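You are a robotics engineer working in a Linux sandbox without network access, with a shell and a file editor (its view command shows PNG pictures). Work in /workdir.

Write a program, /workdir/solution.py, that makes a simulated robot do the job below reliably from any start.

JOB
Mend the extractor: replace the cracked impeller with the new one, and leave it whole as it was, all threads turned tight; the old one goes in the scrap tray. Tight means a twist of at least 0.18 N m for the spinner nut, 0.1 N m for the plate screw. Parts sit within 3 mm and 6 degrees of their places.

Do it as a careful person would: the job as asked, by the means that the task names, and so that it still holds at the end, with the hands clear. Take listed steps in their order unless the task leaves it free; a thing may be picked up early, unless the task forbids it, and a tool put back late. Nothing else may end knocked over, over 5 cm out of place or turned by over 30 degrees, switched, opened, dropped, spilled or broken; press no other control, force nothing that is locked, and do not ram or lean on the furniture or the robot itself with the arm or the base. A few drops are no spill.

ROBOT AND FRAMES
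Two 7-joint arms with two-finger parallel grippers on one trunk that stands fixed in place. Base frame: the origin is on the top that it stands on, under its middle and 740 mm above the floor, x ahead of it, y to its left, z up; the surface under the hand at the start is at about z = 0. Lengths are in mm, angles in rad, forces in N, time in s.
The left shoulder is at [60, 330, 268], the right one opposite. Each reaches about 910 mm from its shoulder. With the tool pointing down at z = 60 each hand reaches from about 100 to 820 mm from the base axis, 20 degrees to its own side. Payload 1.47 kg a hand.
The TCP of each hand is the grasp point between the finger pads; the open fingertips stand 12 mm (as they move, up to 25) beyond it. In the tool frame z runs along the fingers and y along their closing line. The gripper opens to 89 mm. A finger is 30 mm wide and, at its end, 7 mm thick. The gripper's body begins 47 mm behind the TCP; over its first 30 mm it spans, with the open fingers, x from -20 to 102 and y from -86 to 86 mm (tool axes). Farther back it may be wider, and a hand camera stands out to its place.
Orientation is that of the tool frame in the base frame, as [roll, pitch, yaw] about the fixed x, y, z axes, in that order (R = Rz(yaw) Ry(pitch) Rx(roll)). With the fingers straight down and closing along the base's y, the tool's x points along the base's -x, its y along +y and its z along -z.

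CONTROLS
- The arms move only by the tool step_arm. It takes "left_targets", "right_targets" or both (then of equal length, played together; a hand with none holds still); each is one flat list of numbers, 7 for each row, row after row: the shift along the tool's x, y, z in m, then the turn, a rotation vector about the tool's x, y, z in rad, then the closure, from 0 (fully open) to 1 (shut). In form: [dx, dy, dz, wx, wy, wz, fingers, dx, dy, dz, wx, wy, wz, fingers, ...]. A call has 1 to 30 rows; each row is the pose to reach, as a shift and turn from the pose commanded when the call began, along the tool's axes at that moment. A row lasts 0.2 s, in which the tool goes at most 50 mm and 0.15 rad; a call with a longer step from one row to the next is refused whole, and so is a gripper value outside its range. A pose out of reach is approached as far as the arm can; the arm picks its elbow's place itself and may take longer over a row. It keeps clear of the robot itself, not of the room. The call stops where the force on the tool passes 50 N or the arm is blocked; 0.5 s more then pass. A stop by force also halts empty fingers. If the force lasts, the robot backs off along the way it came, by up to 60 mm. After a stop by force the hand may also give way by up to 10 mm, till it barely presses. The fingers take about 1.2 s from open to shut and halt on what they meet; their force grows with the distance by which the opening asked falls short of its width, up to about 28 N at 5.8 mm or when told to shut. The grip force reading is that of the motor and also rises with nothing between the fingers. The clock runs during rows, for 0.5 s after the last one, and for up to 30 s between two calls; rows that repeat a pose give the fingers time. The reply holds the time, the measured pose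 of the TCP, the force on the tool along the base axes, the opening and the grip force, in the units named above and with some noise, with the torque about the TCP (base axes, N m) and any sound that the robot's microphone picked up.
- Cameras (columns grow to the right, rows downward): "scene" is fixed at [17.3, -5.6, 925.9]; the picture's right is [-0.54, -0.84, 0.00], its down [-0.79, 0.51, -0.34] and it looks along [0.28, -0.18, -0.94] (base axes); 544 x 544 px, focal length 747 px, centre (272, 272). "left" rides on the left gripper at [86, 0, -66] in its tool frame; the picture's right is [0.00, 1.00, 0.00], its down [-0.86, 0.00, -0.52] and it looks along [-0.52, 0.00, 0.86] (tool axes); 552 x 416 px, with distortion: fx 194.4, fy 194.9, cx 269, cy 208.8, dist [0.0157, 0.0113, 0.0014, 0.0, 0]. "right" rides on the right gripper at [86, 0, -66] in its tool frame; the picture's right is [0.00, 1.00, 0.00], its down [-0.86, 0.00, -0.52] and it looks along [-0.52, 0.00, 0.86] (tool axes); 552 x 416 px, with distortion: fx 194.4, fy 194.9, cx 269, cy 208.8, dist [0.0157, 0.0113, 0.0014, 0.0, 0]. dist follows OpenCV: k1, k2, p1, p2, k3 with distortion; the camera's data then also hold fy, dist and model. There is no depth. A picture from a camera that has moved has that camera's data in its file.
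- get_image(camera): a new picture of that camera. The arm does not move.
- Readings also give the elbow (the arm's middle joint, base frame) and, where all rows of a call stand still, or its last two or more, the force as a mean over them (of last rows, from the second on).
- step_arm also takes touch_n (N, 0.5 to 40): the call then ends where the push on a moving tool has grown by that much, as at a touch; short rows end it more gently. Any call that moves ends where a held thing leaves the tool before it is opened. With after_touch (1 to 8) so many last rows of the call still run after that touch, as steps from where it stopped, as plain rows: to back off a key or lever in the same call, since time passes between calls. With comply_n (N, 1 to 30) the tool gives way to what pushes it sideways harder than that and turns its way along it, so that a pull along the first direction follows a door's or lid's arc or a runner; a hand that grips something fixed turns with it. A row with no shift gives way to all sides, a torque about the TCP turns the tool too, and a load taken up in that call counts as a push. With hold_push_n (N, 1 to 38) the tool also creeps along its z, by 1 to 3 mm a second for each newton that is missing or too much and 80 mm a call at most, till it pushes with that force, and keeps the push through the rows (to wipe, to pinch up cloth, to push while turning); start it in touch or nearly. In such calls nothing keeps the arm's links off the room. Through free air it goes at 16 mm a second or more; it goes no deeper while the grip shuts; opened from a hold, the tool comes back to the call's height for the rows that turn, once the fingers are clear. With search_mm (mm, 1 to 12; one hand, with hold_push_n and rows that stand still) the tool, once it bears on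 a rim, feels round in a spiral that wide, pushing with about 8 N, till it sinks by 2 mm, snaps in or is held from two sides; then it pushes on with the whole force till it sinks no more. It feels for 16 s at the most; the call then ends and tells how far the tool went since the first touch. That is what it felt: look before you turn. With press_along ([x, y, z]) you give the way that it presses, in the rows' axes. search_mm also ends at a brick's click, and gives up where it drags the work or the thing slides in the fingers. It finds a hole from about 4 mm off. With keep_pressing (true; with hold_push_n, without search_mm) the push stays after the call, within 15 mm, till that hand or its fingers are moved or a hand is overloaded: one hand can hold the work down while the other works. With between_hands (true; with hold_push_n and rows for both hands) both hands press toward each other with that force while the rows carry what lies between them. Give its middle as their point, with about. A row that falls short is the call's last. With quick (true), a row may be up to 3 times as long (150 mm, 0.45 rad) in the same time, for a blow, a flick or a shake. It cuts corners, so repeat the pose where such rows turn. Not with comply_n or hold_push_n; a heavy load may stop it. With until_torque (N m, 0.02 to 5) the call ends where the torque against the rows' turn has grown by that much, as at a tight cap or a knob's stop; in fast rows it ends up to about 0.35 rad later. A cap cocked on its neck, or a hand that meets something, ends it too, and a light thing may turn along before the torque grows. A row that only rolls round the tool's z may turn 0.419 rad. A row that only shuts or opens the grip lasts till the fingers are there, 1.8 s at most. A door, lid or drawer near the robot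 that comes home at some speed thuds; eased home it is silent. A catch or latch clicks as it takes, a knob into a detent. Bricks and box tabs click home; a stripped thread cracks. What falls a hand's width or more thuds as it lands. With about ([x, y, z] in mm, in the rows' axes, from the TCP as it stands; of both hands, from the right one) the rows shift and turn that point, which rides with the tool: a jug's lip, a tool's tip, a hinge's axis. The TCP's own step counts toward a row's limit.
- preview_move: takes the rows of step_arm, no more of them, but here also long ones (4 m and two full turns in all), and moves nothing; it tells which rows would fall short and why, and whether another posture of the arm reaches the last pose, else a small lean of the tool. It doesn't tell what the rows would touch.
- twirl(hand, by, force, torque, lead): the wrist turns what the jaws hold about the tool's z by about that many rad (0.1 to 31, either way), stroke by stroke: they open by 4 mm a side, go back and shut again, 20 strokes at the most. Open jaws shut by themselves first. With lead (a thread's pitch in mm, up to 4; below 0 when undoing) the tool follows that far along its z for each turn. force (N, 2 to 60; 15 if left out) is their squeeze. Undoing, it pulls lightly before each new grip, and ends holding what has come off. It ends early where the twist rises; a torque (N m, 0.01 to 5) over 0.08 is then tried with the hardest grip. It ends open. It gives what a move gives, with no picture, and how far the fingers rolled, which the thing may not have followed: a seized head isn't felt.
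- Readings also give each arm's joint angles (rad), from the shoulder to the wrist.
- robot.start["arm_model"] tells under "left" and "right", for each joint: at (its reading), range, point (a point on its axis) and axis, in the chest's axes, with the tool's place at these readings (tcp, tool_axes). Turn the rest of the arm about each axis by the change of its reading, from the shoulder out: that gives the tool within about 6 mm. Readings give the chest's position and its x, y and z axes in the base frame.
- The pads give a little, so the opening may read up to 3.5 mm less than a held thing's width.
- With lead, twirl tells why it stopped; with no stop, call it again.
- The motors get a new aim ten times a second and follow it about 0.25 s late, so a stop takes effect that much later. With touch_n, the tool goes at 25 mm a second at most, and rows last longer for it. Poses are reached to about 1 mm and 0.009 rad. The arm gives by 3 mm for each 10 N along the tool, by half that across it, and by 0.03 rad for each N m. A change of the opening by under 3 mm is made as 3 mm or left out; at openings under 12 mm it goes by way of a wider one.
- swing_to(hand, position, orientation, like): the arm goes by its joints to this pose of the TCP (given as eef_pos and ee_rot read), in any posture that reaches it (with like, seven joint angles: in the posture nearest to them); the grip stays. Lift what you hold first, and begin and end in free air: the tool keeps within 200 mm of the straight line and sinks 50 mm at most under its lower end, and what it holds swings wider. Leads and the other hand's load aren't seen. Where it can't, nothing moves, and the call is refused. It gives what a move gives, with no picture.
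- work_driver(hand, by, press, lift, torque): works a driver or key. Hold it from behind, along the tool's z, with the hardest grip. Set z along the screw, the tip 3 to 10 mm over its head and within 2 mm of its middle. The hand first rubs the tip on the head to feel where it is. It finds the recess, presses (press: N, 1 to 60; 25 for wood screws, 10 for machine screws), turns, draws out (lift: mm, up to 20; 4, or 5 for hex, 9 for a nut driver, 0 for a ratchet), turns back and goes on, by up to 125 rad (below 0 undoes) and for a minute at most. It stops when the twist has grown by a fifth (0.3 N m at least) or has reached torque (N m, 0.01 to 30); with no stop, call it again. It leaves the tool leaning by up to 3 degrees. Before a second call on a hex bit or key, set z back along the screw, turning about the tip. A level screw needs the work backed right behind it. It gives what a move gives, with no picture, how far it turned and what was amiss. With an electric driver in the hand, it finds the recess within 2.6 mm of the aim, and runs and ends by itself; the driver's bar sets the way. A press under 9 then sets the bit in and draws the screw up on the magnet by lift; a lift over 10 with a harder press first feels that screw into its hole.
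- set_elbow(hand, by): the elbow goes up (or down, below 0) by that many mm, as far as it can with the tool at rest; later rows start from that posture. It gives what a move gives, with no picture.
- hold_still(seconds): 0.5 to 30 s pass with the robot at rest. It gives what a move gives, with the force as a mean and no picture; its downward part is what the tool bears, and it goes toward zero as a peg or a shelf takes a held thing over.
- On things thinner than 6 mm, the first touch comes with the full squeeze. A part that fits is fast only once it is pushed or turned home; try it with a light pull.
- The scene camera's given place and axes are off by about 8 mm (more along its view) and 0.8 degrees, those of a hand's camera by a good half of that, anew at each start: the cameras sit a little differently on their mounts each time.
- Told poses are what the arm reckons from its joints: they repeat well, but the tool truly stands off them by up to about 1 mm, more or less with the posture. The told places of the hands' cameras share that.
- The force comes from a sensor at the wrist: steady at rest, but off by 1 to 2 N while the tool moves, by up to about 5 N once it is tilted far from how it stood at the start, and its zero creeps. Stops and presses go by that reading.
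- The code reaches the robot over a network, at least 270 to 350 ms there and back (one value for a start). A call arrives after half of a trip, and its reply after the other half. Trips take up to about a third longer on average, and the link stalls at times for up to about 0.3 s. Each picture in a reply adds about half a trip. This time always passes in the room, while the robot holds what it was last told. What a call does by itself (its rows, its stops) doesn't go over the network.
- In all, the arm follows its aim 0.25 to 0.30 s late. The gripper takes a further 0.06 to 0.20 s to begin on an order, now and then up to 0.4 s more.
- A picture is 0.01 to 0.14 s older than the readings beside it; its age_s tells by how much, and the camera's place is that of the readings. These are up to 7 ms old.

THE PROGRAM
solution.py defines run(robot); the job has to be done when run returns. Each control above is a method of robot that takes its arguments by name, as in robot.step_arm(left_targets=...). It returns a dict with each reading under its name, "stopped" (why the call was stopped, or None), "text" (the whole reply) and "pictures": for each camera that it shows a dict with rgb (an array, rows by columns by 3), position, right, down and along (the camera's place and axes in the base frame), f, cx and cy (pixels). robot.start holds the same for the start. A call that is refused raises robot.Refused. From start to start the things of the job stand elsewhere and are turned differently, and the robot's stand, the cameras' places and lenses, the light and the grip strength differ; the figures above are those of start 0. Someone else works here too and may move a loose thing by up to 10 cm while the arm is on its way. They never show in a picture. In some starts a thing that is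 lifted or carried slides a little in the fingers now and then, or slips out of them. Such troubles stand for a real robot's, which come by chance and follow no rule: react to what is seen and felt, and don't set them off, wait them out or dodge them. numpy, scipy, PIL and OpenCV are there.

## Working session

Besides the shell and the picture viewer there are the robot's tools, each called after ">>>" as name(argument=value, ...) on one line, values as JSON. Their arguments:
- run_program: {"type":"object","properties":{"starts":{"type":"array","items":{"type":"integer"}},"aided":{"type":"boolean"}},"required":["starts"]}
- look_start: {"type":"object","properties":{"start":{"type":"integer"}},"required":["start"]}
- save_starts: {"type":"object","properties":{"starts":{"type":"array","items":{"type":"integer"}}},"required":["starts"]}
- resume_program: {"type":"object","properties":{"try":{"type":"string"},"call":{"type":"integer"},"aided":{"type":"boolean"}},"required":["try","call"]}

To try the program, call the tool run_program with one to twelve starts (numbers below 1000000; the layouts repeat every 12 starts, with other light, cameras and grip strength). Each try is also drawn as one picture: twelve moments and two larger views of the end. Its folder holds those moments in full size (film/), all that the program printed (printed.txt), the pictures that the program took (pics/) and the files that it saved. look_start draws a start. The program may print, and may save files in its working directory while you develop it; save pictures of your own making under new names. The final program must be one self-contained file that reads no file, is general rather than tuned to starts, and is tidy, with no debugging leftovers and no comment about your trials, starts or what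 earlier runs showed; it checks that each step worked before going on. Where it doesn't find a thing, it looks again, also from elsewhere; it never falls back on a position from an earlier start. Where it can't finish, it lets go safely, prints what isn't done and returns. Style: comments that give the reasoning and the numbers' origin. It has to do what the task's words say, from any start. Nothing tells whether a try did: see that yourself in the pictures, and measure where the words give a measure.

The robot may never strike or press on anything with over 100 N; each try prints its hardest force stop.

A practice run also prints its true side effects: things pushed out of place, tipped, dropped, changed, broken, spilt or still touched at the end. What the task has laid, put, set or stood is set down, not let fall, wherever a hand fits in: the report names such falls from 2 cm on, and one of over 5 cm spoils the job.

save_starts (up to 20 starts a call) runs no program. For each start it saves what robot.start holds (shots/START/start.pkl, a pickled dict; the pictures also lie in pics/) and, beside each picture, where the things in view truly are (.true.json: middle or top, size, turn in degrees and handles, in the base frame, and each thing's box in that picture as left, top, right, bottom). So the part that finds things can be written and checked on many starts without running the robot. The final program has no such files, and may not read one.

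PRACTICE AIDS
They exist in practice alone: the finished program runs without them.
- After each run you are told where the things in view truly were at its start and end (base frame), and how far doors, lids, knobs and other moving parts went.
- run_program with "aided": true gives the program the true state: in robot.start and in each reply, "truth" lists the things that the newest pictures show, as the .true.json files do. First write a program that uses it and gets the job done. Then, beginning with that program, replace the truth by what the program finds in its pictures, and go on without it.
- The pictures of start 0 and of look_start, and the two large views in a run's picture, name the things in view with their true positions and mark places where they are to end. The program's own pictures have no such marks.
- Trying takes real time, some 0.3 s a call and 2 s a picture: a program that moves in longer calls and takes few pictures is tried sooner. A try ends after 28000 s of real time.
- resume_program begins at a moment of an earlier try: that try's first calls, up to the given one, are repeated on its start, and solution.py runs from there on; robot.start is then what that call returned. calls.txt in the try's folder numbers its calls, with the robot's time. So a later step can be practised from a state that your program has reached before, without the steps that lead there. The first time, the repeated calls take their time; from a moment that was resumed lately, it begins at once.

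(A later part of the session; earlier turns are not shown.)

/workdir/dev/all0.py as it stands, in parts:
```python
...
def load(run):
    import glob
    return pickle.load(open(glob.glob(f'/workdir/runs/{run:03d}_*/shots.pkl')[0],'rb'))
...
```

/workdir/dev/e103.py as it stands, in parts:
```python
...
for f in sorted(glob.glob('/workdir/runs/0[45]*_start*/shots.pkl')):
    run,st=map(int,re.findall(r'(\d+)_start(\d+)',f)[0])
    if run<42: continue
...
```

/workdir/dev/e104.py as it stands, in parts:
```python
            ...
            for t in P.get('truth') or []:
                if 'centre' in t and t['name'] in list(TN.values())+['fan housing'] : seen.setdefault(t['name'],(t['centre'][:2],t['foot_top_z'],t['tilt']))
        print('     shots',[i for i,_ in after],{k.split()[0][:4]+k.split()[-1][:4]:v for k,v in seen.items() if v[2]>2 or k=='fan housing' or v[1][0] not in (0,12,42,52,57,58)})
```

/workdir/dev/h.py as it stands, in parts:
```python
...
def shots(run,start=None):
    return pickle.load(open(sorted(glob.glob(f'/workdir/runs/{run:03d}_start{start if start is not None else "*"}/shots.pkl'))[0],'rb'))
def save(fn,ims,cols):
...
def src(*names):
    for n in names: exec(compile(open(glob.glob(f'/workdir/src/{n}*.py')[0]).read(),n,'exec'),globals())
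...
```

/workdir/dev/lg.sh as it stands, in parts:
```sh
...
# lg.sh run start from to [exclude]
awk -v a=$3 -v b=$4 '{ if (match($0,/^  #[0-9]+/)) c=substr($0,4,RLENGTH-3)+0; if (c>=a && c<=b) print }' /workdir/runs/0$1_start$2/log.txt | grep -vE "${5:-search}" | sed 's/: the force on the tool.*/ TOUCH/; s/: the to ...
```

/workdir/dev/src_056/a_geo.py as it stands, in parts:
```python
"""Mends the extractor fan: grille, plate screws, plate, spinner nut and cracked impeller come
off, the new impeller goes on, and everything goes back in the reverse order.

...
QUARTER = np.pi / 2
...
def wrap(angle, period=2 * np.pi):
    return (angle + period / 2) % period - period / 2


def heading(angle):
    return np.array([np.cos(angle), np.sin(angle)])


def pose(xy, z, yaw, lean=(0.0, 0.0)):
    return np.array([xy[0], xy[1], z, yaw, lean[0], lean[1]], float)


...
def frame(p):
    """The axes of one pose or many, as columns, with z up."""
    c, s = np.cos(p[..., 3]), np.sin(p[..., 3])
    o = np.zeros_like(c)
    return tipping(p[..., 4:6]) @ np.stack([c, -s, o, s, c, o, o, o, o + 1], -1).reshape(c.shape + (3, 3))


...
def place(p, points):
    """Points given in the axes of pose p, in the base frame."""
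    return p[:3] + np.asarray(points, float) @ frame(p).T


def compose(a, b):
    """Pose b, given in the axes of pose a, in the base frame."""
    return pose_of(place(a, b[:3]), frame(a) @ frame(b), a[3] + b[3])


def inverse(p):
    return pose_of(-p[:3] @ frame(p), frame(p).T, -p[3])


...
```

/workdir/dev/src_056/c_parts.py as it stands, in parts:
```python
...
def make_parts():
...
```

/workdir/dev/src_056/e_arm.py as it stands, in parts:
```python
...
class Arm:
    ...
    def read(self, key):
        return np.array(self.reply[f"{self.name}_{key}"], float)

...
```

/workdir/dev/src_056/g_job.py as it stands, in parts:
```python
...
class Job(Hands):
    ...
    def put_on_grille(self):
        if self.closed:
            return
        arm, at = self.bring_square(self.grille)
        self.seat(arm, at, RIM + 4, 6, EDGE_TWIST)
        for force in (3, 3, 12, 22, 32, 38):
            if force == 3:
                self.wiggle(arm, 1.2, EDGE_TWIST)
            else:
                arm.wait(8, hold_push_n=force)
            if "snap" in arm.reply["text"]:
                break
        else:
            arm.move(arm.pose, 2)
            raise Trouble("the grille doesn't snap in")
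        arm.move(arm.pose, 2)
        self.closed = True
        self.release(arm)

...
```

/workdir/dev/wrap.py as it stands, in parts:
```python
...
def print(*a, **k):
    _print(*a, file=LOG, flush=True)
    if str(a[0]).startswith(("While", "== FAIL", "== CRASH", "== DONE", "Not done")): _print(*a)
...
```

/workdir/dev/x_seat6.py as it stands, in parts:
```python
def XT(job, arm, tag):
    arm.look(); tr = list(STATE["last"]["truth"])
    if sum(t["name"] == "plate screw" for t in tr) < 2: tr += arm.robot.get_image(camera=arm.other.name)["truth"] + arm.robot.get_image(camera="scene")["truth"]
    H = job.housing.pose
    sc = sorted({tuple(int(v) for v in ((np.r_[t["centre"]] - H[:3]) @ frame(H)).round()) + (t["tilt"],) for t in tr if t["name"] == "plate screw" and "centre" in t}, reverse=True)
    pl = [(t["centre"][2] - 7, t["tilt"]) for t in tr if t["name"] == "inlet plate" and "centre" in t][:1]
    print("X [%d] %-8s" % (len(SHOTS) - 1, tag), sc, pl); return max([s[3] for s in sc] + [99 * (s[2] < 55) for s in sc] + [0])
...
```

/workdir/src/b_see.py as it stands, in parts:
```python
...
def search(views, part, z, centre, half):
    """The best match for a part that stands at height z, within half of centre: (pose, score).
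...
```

```bash
cd /workdir; cat > dev/e106.py <<'E'
import h; from h import *
h.src('a','b','c','d'); from h import *
import re
parts={p.name:p for p in make_parts()}
def P6(l):
    m=re.search(r'\((-?[\d.]+) (-?[\d.]+) (-?[\d.]+) y(-?[\d.]+) l(-?[\d.]+),(-?[\d.]+)\)',l); p=np.array(list(map(float,m.groups()))); p[3:]=np.radians(p[3:]); return p
def tr(P,n): return [t for t in P['truth'] if t['name']==n and 'centre' in t]
rows=[]
for run in (54,56):
  for f in sorted(glob.glob(f'/workdir/runs/{run:03d}_start*/shots.pkl')):
    st=int(re.findall(r'start(\d+)',f)[0]); S=pickle.load(open(f,'rb')); L=open(f.replace('shots.pkl','log.txt')).read().split('\n')
    calls={int(re.match(r'  #(\d+)',l).group(1)):l for l in L if l.startswith('  #')}
    for k,P in enumerate(S):
        if P.get('load')!='plate' or 'bring_square' not in P['who']: continue
        sc,tp=tr(P,'plate screw'),tr(P,'inlet plate')
        al=[c for c in sorted(calls) if c>P['call']]; n=0
        while ' align ' in calls[al[n]]: n+=1
        if n==0 or not tp: continue
        A=P6(calls[al[n-1]]); M=compose(A,inverse(P['pose']))
        Q=[q for q in S[:k] if tr(q,'fan housing')][-1]; th=tr(Q,'fan housing')[0]
        y=np.radians(th['yaw']); cs=[np.array(th['centre'][:2])-17*heading(y+QUARTER)]+[t['centre'][:2] for n_ in ('spinner nut','cracked impeller','new impeller') for t in tr(Q,n_) if np.hypot(*(np.array(t['centre'][:2])-th['centre'][:2]))<25][:1]
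        c=np.mean(cs,0); H=pose(c,0,y)
        loc=lambda p:(place(M,np.array(p,float))-H[:3])@frame(H)
        pl=loc(tp[0]['centre'])[:2]; dy=wrap(np.radians(tp[0]['yaw'])+M[3]-y,QUARTER)
        offs=sorted([(loc(t['centre'])[:2]) for t in sc],key=lambda p:-p[0])
        tips=[o-[61.2*np.sign(o[0]),0] for o in offs]; hole=[o-pl-61.2*np.sign(o[0])*heading(dy) for o in offs]
        aft=next((q for q in S[k+1:] if len(tr(q,'plate screw'))==2),None)
        res=[t['tilt'] for t in sorted(tr(aft,'plate screw'),key=lambda t:-((t['centre']-H[:3])@frame(H))[0])] if aft else None
        print(run,st,P['cam'][0],'handyaw %4.0f'%np.degrees(wrap(A[3]-y)),'plate',pl.round(1),'dyaw %4.1f'%np.degrees(dy),'tilt',tp[0]['tilt'],'in hole',*[o.round(1) for o in hole],'tips',*[o.round(1) for o in tips],'|',*['%.1f'%np.hypot(*o) for o in tips],'->',res)
E
python3 dev/e106.py
```

```text
54 192 l handyaw   45 plate [-0.   0.6] dyaw  0.0 tilt 0 in hole [-0.2 -0.4] [0.2 0.4] tips [-0.2  0.1] [0.2 1. ] | 0.3 1.0 -> [0, 0]
54 193 r handyaw   44 plate [0.6 1. ] dyaw -0.4 tilt 0 in hole [-0.8  0.5] [-0.5 -0. ] tips [-0.3  1.1] [0.  1.5] | 1.1 1.5 -> [0, 0]
54 194 r handyaw  135 plate [-1.1  0.2] dyaw -0.1 tilt 0 in hole [0.2 0.1] [1.  0.6] tips [-0.9  0.2] [-0.1  0.9] | 1.0 0.9 -> [0, 0]
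54 195 l handyaw   45 plate [0.4 0.6] dyaw -0.5 tilt 0 in hole [0.2 0.4] [ 0.8 -0.4] tips [0.6 0.5] [1.2 0.8] | 0.8 1.4 -> [0, 0]
54 196 l handyaw -135 plate [-0.5 -0.5] dyaw -0.5 tilt 0 in hole [-0.2  0. ] [ 0.2 -0. ] tips [-0.7 -1. ] [-0.4 -0. ] | 1.2 0.4 -> [0, 37]
54 197 r handyaw  135 plate [-0.8 -0.2] dyaw -0.5 tilt 0 in hole [-0.2 -0.1] [ 0.5 -0.8] tips [-1.  -0.9] [-0.3 -0.5] | 1.4 0.6 -> [0, 40]
54 198 r handyaw   45 plate [-0.7 -0.4] dyaw  0.0 tilt 0 in hole [1.2 0.1] [1.9 0.6] tips [ 0.6 -0.3] [1.2 0.2] | 0.7 1.2 -> [0, 37]
54 199 l handyaw   45 plate [ 0.6 -0.9] dyaw  0.0 tilt 0 in hole [0.1 0.4] [-0.   0.7] tips [ 0.7 -0.5] [ 0.6 -0.2] | 0.8 0.6 -> [0, 0]
54 200 r handyaw  135 plate [ 0.1 -0.5] dyaw  0.0 tilt 1 in hole [0.  0.7] [0.9 1.4] tips [0.1 0.1] [1.  0.8] | 0.2 1.3 -> [0, 0]
54 201 l handyaw   45 plate [-0.  -0.6] dyaw  0.0 tilt 0 in hole [-0.   0.3] [ 1.  -0.3] tips [-0.  -0.2] [ 0.9 -0.8] | 0.2 1.3 -> [0, 0]
56 206 r handyaw  135 plate [1.  0.4] dyaw  0.0 tilt 0 in hole [-0.6  0.4] [-0.4 -0.2] tips [0.4 0.7] [0.6 0.2] | 0.9 0.6 -> [0, 0]
56 207 l handyaw   45 plate [-0.5 -0.1] dyaw -0.0 tilt 1 in hole [ 1.4 -1.4] [ 1.8 -0.2] tips [ 1.  -1.5] [ 1.3 -0.4] | 1.8 1.4 -> [41, 0]
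56 208 l handyaw -135 plate [-0.4  0.3] dyaw  0.5 tilt 0 in hole [ 0.  -0.4] [-0.   0.4] tips [-0.4  0.4] [-0.4  0.2] | 0.6 0.5 -> [0, 0]
56 209 r handyaw  135 plate [0.4 0.9] dyaw  0.5 tilt 0 in hole [-0.5 -0.2] [0.1 1.2] tips [-0.   1.1] [0.5 1.6] | 1.1 1.6 -> [0, 2]
56 210 r handyaw   46 plate [ 0.5 -0.2] dyaw  0.5 tilt 0 in hole [4.4 3.2] [1.2 0.9] tips [4.9 3.6] [1.7 0.2] | 6.1 1.8 -> [69, 0]
56 211 l handyaw   45 plate [-0.4  0.3] dyaw  0.0 tilt 0 in hole [0.1 0.4] [ 1.  -1.3] tips [-0.4  0.7] [ 0.6 -1. ] | 0.8 1.1 -> [0, 0]
56 211 l handyaw   45 plate [0.1 0.5] dyaw -0.0 tilt 0 in hole [1.1 0.5] [ 1.  -1.3] tips [1.2 1. ] [ 1.1 -0.8] | 1.6 1.4 -> [0, 0]
56 212 r handyaw  135 plate [-0.2 -0.6] dyaw  0.5 tilt 0 in hole [ 0.3 -0.4] [1.1 0.4] tips [ 0.1 -0.5] [ 0.9 -0.8] | 0.5 1.2 -> [0, 0]
56 213 l handyaw   45 plate [-0.  -1.2] dyaw -0.0 tilt 0 in hole [-0.8  0.4] [-0.2 -0.4] tips [-0.8 -0.8] [-0.2 -1.6] | 1.1 1.6 -> [0, 41]
56 214 l handyaw  135 plate [-0.3 -0.3] dyaw  0.7 tilt 0 in hole [-0.2 -2.2] [-0.9  0.2] tips [-0.5 -1.8] [-1.2 -0.8] | 1.8 1.4 -> [41, 41]
56 215 l handyaw   45 plate [-0. -0.] dyaw -0.0 tilt 0 in hole [-0.2 -1.2] [ 0.1 -0.8] tips [-0.2 -1.2] [ 0.  -0.8] | 1.2 0.8 -> [0, 0]
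56 216 l handyaw   45 plate [-0.2 -0.9] dyaw -0.0 tilt 0 in hole [-0.   0.7] [0.8 0.4] tips [-0.3 -0.1] [ 0.5 -0.4] | 0.3 0.7 -> [0, 0]
```

```bash
cd /workdir; for s in 207 214 213 209; do echo "=== $s"; awk '/^X trial 0/{f=1} f' runs/056_start$s/log.txt | grep -v search | awk '{print} /SEATED/{exit}' | sed 's/: the force on the tool.*/ TOUCH/; s/ J-\?[0-9]*\/-\?[0-9]*\/-\?[0-9]*//; s/^ *//' | uniq | grep -v -E "^fit.* plate x1.*moved ([3-9]|1[0-9])" | cut -c1-150; done
```

```text
=== 207
X trial 0
#278 t701 l travel n13  (165.5 -139.3 148.0 y-51.6 l-0.2,-0.1) F[0.1 0.5 0.1] Mz-0.01 w88.8  
screws [([272.0, 312.0, 9.0], [0.0, 18.0], 0), ([330.0, 206.0, 9.0], [0.0, 18.0], 0)]
fit[29] housing x1 (165.0 -139.0 0.0 y263.2 l0.0,0.0) share 0.96 moved 0.1 err [-1.11  0.94] dyaw 0.2 true z [0.0, 62.0] tilt 0
#280 t704 l align n7  (165.2 -138.8 81.5 y-51.6 l-0.2,-0.1) F[0.1 0.3 0.2] Mz-0.01 w88.8  
screws [([272.0, 312.0, 9.0], [0.0, 18.0], 0), ([330.0, 206.0, 9.0], [0.0, 18.0], 0)]
fit[30] housing x1 (165.3 -138.7 0.0 y263.3 l0.0,0.0) share 0.83 moved 0.4 err [-0.87  1.19] dyaw 0.3 true z [0.0, 62.0] tilt 0
#282 t706 l gauge_housing n5  (165.1 -138.5 148.3 y-51.5 l-0.2,-0.0) F[0.1 0.5 0.1] Mz-0.02 w88.8  
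#284 t710 l travel n13  (299.9 259.9 85.4 y-16.4 l0.3,-0.0) F[0.  0.3 0.2] Mz-0.02 w88.8  
screws [([272.0, 312.0, 9.0], [0.0, 18.0], 0), ([330.0, 206.0, 9.0], [0.0, 18.0], 0)]
fit[31] plate x1 (300.0 259.7 0.0 y-61.2 l0.0,0.0) share 0.99 moved 0.7 err [-1.    0.69] dyaw -0.2 true z [0.0, 15.0] tilt 0
#286 t712 l align n3  (300.4 259.5 85.5 y-16.4 l0.3,-0.0) F[0.1 0.4 0. ] Mz-0.01 w88.8  
#287 t716 l fetch n14 t3.5 (300.3 259.3 19.8 y-16.4 l0.3,-0.0) F[0.3 0.2 0. ] Mz-0.01 w88.8  
#288 t718 l grip n1  (300.3 259.3 19.7 y-16.0 l0.3,-0.1) F[-0.5  0.1  1.8] Mz0.03 w82.0  
#291 t738 l centre_screws n86  (300.2 259.2 19.7 y-16.0 l0.3,-0.1) F[0.2 0.4 0.1] Mz-0.01 w82.0  
#292 t739 l centre_screws n3  (300.0 259.2 24.7 y-16.0 l0.3,-0.1) F[ 0.2  0.4 -0.9] Mz-0.02 w82.0  
#293 t740 l centre_screws n1  (300.7 259.5 27.0 y-16.0 l0.3,-0.1) F[ 0.1  0.4 -0.8] Mz-0.02 w82.0  
#294 t743 l lift n10 t7 (300.2 259.5 51.9 y-16.0 l0.3,-0.1) F[ 0.1  0.4 -1.1] Mz-0.02 w82.0  
#295 t745 l lift n4  (300.2 259.5 98.4 y-16.0 l0.3,-0.1) F[ 0.4  0.3 -0.8] Mz-0.01 w82.0  
#297 t750 l travel n19  (164.1 -138.1 98.3 y-51.8 l-0.0,0.2) F[ 0.2  0.3 -1. ] Mz-0.01 w82.0  
screws [([171.0, -79.0, 77.0], [68.0, 86.0], 1), ([155.0, -200.0, 78.0], [69.0, 87.0], 1)]
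fit[32] plate x1 (163.4 -137.2 78.3 y-96.8 l-0.0,0.2) share 0.93 moved 1.3 err [-0.58  0.85] dyaw 0.2 true z [78.0, 94.0] tilt 1
fit[32] plate x1 (163.4 -137.2 78.3 y-96.8 l-0.0,0.2) share 0.93 moved 1.3 err [-0.57  0.85] dyaw 0.2 true z [78.0, 94.0] tilt 1
#299 t752 l align n3  (164.5 -139.4 84.9 y-51.8 l-0.0,0.2) F[ 0.2  0.4 -0.9] Mz-0.01 w82.0  
#300 t753 l align n3  (166.1 -139.6 84.8 y-51.8 l-0.0,0.2) F[ 0.2  0.4 -1. ] Mz-0.01 w82.0  
#303 t769 l feel_for_bosses n65  (166.0 -139.8 77.9 y-51.7 l0.1,0.2) F[-1.4  0.1 -0.5] Mz0.02 w82.0  
#304 t770 l lower n3 t3 (166.5 -140.2 76.9 y-51.7 l0.0,0.3) F[-0.6  0.2 -0.9] Mz0.03 w82.0 row 3 (left hand) TOUCH
#305 t772 l seat_plate n5 h3 (166.3 -139.8 75.0 y-51.7 l-0.2,0.1) F[-0.2 -0.3 -0.5] Mz0.00 w82.0  
#306 t773 l lower n2 t3 (165.9 -140.3 74.4 y-51.7 l-0.3,0.0) F[ 0.3 -1.2 -0.8] Mz0.07 w82.0 row 2 (left hand) TOUCH
#307 t775 l seat_plate n5 h3 (165.6 -140.3 71.8 y-51.7 l-0.3,0.0) F[ 0.8 -2.3  0.2] Mz-0.01 w82.0  
#308 t776 l lower n1 t3 (165.6 -140.2 71.5 y-51.7 l-0.1,0.2) F[0.5 0.  0.3] Mz0.03 w82.0 row 1 (left hand) TOUCH
screws [([174.0, -81.0, 57.0], [48.0, 66.0], 0), ([161.0, -204.0, 59.0], [47.0, 70.0], 41)]
X [33] SEATED helix=1 home=1 [(65, 3, 59, 41), (-58, 2, 57, 0)] [(52.0, 0)]
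=== 214
X trial 0
#287 t730 l travel n15  (152.2 -154.1 147.6 y47.8 l-0.1,-0.3) F[0.  0.  0.6] Mz0.00 w88.8  
screws [([240.0, 289.0, 9.0], [0.0, 18.0], 0)]
fit[29] housing x1 (152.1 -153.4 0.0 y272.4 l0.0,0.0) share 0.97 moved 0.4 err [-0.89 -1.8 ] dyaw 0.4 true z [0.0, 62.0] tilt 0
#289 t733 l align n7  (152.6 -153.7 82.1 y47.7 l-0.1,-0.3) F[ 0.1 -0.1  0.6] Mz0.01 w88.8  
#290 t735 l align n3  (151.8 -154.3 82.1 y47.2 l-0.0,-0.2) F[ 0.  -0.2  0.4] Mz0.01 w88.8  
#291 t736 l align n3  (151.7 -153.3 83.1 y47.2 l-0.0,-0.2) F[ 0.  -0.2  0.5] Mz0.01 w88.8  
screws [([240.0, 289.0, 9.0], [0.0, 18.0], 0)]
fit[30] housing x1 (152.0 -153.6 0.0 y272.5 l0.0,0.0) share 0.97 moved 0.3 err [-0.99 -2.03] dyaw 0.5 true z [0.0, 62.0] tilt 0
#293 t739 l gauge_housing n5  (151.6 -153.4 148.9 y47.2 l-0.0,-0.2) F[-0.3 -0.3  0.7] Mz0.00 w88.8  
#295 t743 l travel n15  (298.4 301.2 84.7 y-35.5 l0.3,0.2) F[ 0.2 -0.2  0.3] Mz0.01 w88.8  
screws [([360.0, 310.0, 9.0], [0.0, 18.0], 0), ([240.0, 289.0, 9.0], [0.0, 18.0], 0)]
fit[31] plate x1 (299.6 299.7 0.0 y-170.9 l0.0,0.0) share 0.99 moved 0.7 err [-0.41 -0.3 ] dyaw 0.1 true z [0.0, 15.0] tilt 0
#297 t746 l align n3  (299.3 300.1 85.4 y-36.0 l-0.1,-0.0) F[-0.1  0.1  0.5] Mz0.01 w88.8  
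#298 t749 l fetch n14 t3.5 (298.8 299.5 19.4 y-36.0 l-0.1,-0.0) F[-0.3 -0.3  0.3] Mz0.00 w88.8  
#299 t751 l grip n1  (299.0 299.5 19.8 y-36.0 l-0.1,-0.0) F[ 0.  -0.1  0.4] Mz0.00 w82.0  
#302 t771 l centre_screws n86  (299.7 299.6 19.5 y-36.0 l-0.1,-0.0) F[-0.6  0.1  1.2] Mz-0.03 w82.0  
#303 t773 l centre_screws n3  (299.4 299.7 24.9 y-36.0 l-0.1,-0.0) F[ 0.  -0.1 -0.6] Mz0.01 w82.0  
#304 t774 l centre_screws n1  (299.2 299.4 27.1 y-36.0 l-0.1,-0.0) F[ 0.  -0.1 -0.8] Mz0.01 w82.0  
#305 t776 l lift n10 t7 (299.0 299.7 51.2 y-36.0 l-0.1,-0.0) F[-0.1 -0.1 -0.8] Mz0.01 w82.0  
#306 t778 l lift n4  (299.1 300.2 98.2 y-36.0 l-0.1,-0.0) F[ 0.1 -0.2 -0.8] Mz0.01 w82.0  
#308 t784 l travel n22  (153.4 -154.1 99.5 y47.6 l-0.0,0.0) F[-0.1  0.1 -0.7] Mz0.02 w82.0  
screws [([151.0, -91.0, 79.0], [70.0, 88.0], 0), ([155.0, -214.0, 79.0], [70.0, 88.0], 0)]
fit[32] plate x1 (152.8 -155.5 79.3 y-87.0 l-0.0,0.0) share 0.92 moved 1.5 err [-1.15 -2.51] dyaw -0.0 true z [80.0, 94.0] tilt 0
fit[32] plate x1 (152.9 -155.5 79.2 y-87.1 l-0.1,0.2) share 0.92 moved 1.5 err [-1.15 -2.44] dyaw -0.1 true z [80.0, 94.0] tilt 0
#310 t786 l align n3  (153.7 -152.2 84.9 y47.3 l0.0,-0.0) F[ 0.  -0.3 -0.5] Mz0.01 w82.0  
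#311 t788 l align n3  (153.3 -152.2 85.3 y47.3 l0.0,-0.0) F[ 0.4  0.  -0.4] Mz0.01 w82.0  
#312 t789 l align n3  (152.1 -152.6 84.6 y47.3 l0.0,-0.0) F[ 0.1 -0.1 -0.6] Mz0.01 w82.0  
#313 t791 l lower n5 t3 (152.4 -153.1 71.8 y47.3 l-0.1,0.1) F[-0.2  0.3  0.6] Mz0.01 w82.0 row 5 (left hand) TOUCH
screws [([152.0, -89.0, 58.0], [47.0, 70.0], 41), ([157.0, -211.0, 59.0], [47.0, 70.0], 41)]
X [33] SEATED helix=0 home=1 [(58, 2, 59, 41), (-65, 3, 58, 41)] [(52.0, 0)]
=== 213
X trial 0
#253 t525 l travel n23  (170.2 116.2 149.0 y-52.2 l0.1,-0.0) F[0.3 0.5 0. ] Mz0.00 w88.9  
screws [([69.0, 530.0, 9.0], [0.0, 18.0], 0), ([174.0, 592.0, 9.0], [0.0, 18.0], 0)]
fit[32] housing x1 (170.7 116.6 0.0 y263.0 l0.0,0.0) share 1.00 moved 0.2 err [-1.45  1.52] dyaw -0.0 true z [0.0, 62.0] tilt 0
#255 t528 l align n7  (171.0 116.5 82.5 y-52.2 l0.1,-0.0) F[-0.1  0.5  0.3] Mz0.01 w88.9  
screws [([69.0, 530.0, 9.0], [0.0, 18.0], 0), ([174.0, 592.0, 9.0], [0.0, 18.0], 0)]
fit[33] housing x1 (170.8 116.9 0.0 y263.0 l0.0,0.0) share 0.97 moved 0.3 err [-1.35  1.82] dyaw -0.0 true z [0.0, 62.0] tilt 0
#257 t531 l gauge_housing n5  (170.4 116.4 148.7 y-52.1 l0.1,-0.0) F[0.2 0.6 0. ] Mz0.01 w88.9  
#259 t537 l travel n23  (121.2 560.7 86.5 y75.2 l-0.1,0.0) F[-0.1  0.4  0.1] Mz0.02 w88.9  
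screws [([69.0, 530.0, 9.0], [0.0, 18.0], 0), ([174.0, 592.0, 9.0], [0.0, 18.0], 0)]
fit[34] plate x1 (121.2 561.3 0.0 y30.3 l0.0,0.0) share 1.00 moved 0.6 err [-0.85  0.33] dyaw 0.3 true z [0.0, 15.0] tilt 0
#261 t539 l align n3  (121.2 561.1 86.3 y75.2 l-0.1,0.0) F[-0.1  0.5  0.4] Mz0.00 w88.9  
#262 t542 l fetch n14 t3.5 (121.0 561.9 19.9 y75.2 l-0.1,0.0) F[0.3 0.8 0.5] Mz0.01 w88.9  
#263 t544 l grip n1  (121.0 561.8 20.2 y75.2 l-0.1,0.0) F[-0.2  0.2  1.1] Mz-0.04 w81.9  
#266 t564 l centre_screws n86  (120.9 562.0 20.2 y75.2 l-0.1,0.0) F[0.  0.  0.6] Mz-0.03 w81.9  
#267 t566 l centre_screws n3  (121.0 561.6 25.3 y75.2 l-0.1,0.0) F[ 0.4  0.5 -0.7] Mz0.00 w81.9  
#268 t567 l centre_screws n1  (120.8 561.7 26.9 y75.2 l-0.1,0.0) F[ 0.3  0.6 -1. ] Mz0.00 w81.9  
#269 t570 l lift n10 t7 (120.9 562.0 50.9 y75.2 l-0.1,0.0) F[ 0.   0.5 -1. ] Mz-0.01 w81.9  
#270 t572 l lift n4  (120.8 561.3 99.2 y75.2 l-0.1,0.0) F[ 0.2  0.4 -1.2] Mz0.00 w81.9  
#273 t580 l travel n33  (171.6 117.3 98.9 y-51.8 l0.4,-0.0) F[ 0.2  0.9 -0.9] Mz0.01 w81.9  
screws [([178.0, 178.0, 78.0], [69.0, 87.0], 0), ([164.0, 57.0, 78.0], [69.0, 87.0], 0)]
fit[35] plate x1 (170.5 118.9 78.1 y-96.6 l0.4,-0.0) share 0.94 moved 1.8 err [-0.44  1.87] dyaw 0.4 true z [78.0, 94.0] tilt 0
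fit[35] plate x1 (170.5 118.9 78.3 y-96.6 l0.2,0.0) share 0.94 moved 1.9 err [-0.5   1.91] dyaw 0.4 true z [78.0, 94.0] tilt 0
#275 t582 l align n3  (172.5 115.3 85.2 y-52.3 l-0.0,0.4) F[ 0.4  0.4 -0.8] Mz0.01 w81.9  
#276 t584 l align n3  (172.6 115.6 86.0 y-52.3 l-0.0,0.4) F[ 0.4  0.6 -0.9] Mz0.01 w81.9  
#277 t585 l align n3  (171.4 115.6 84.9 y-51.8 l0.1,0.3) F[ 0.2  0.3 -0.8] Mz0.00 w81.9  
#278 t588 l lower n5 t3 (171.8 115.3 72.1 y-51.8 l-0.1,0.3) F[0.9 0.  0.1] Mz-0.05 w81.9 row 5 (left hand) TOUCH
screws [([181.0, 173.0, 59.0], [47.0, 70.0], 41), ([164.0, 55.0, 57.0], [48.0, 66.0], 0)]
X [36] SEATED helix=0 home=1 [(62, 1, 57, 0), (-57, 3, 59, 41)] [(52.0, 0)]
=== 209
X trial 0
#239 t492 r travel n15  (212.6 -49.8 149.0 y24.9 l-0.1,0.0) F[ 0.2  0.5 -0.4] Mz-0.03 w88.8  
fit[29] housing x1 (213.0 -49.5 0.0 y249.9 l0.0,0.0) share 1.00 moved 0.1 err [-1.   -0.32] dyaw -0.1 true z [0.0, 62.0] tilt 0
#241 t495 r align n7  (213.2 -49.4 82.4 y24.8 l-0.0,0.1) F[0.  0.2 0. ] Mz-0.02 w88.8  
fit[30] housing x1 (213.3 -49.8 0.0 y250.0 l0.0,0.0) share 0.97 moved 0.4 err [-0.73 -0.65] dyaw -0.0 true z [0.0, 62.0] tilt 0
#243 t498 r gauge_housing n5  (213.5 -49.6 148.5 y24.8 l-0.1,0.0) F[ 0.1  0.2 -0.4] Mz-0.02 w88.8  
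#245 t502 r travel n15  (399.6 -519.8 85.4 y-57.9 l0.2,0.1) F[ 0.1  0.  -0.3] Mz-0.02 w88.8  
screws [([461.0, -534.0, 9.0], [0.0, 18.0], 0), ([342.0, -507.0, 9.0], [0.0, 18.0], 0)]
fit[31] plate x1 (399.6 -519.8 0.0 y-192.9 l0.0,0.0) share 1.00 moved 0.3 err [-0.41  1.16] dyaw 0.1 true z [0.0, 15.0] tilt 0
#247 t505 r align n3  (399.8 -519.7 85.9 y-57.8 l0.2,0.1) F[ 0.2  0.  -0.5] Mz-0.02 w88.8  
#248 t508 r fetch n14 t3.5 (399.5 -519.8 20.5 y-57.8 l0.2,0.1) F[-0.1  0.1 -0.1] Mz-0.02 w88.8  
#249 t510 r grip n1  (399.8 -519.8 20.6 y-57.8 l0.2,0.3) F[-0.6 -0.1  2.4] Mz0.00 w82.0  
#252 t530 r centre_screws n86  (399.3 -519.6 20.5 y-57.7 l0.2,0.1) F[0.5 0.7 1.2] Mz-0.01 w82.0  
#253 t532 r centre_screws n3  (399.6 -519.4 25.4 y-57.9 l-0.0,-0.1) F[ 0.3  0.6 -1.6] Mz-0.03 w82.0  
#254 t533 r centre_screws n1  (399.2 -519.9 27.6 y-57.5 l0.3,0.2) F[ 0.5  0.9 -1.3] Mz-0.02 w82.0  
#255 t536 r lift n10 t7 (399.1 -520.4 51.0 y-57.7 l0.1,-0.0) F[-0.3  0.7 -1.7] Mz-0.03 w82.0  
#256 t538 r lift n4  (399.4 -520.0 99.0 y-57.7 l0.1,-0.0) F[-0.2  0.4 -1.6] Mz-0.02 w82.0  
#258 t544 r travel n26  (212.9 -50.4 98.3 y24.6 l-0.1,-0.3) F[-0.1  0.  -1.7] Mz-0.02 w82.0  
screws [([236.0, 7.0, 78.0], [69.0, 87.0], 0), ([193.0, -107.0, 77.0], [68.0, 86.0], 0)]
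fit[32] plate x1 (212.6 -50.2 78.1 y-110.4 l-0.1,-0.3) share 0.93 moved 0.4 err [-1.4  -0.23] dyaw -0.4 true z [78.0, 94.0] tilt 0
fit[32] plate x1 (212.7 -50.2 77.9 y-110.4 l0.0,-0.3) share 0.93 moved 0.3 err [-1.29 -0.21] dyaw -0.4 true z [78.0, 94.0] tilt 0
#260 t547 r align n3  (213.6 -50.2 85.1 y25.1 l-0.1,-0.3) F[-0.2  0.2 -1.3] Mz-0.01 w82.0  
#263 t562 r feel_for_bosses n65  (213.8 -50.1 78.7 y25.2 l-0.1,-0.1) F[ 0.4  1.3 -0.8] Mz0.01 w82.0  
#264 t564 r lower n3 t3 (213.5 -50.0 78.6 y25.2 l-0.1,-0.2) F[-0.5  0.6 -0.8] Mz-0.02 w82.0 row 2 (right hand) TOUCH
#265 t566 r seat_plate n5 h3 (213.7 -50.3 77.5 y25.1 l-0.0,-0.2) F[-0.2  0.9 -0.8] Mz-0.07 w82.0  
#266 t570 r wiggle n18 h3 (213.5 -49.9 74.6 y25.1 l-0.0,0.0) F[-0.6  0.4 -0.2] Mz-0.01 w82.0  
#267 t571 r lower n2 t3 (213.6 -49.7 74.3 y25.1 l-0.1,0.2) F[-0.1  0.1 -0.9] Mz-0.01 w82.0 row 2 (right hand) TOUCH
screws [([228.0, 7.0, 61.0], [52.0, 70.0], 2), ([197.0, -107.0, 57.0], [48.0, 66.0], 0)]
X [33] SEATED helix=1 home=1 [(59, 4, 57, 0), (-58, -6, 61, 2)] [(54.0, 1)]
```

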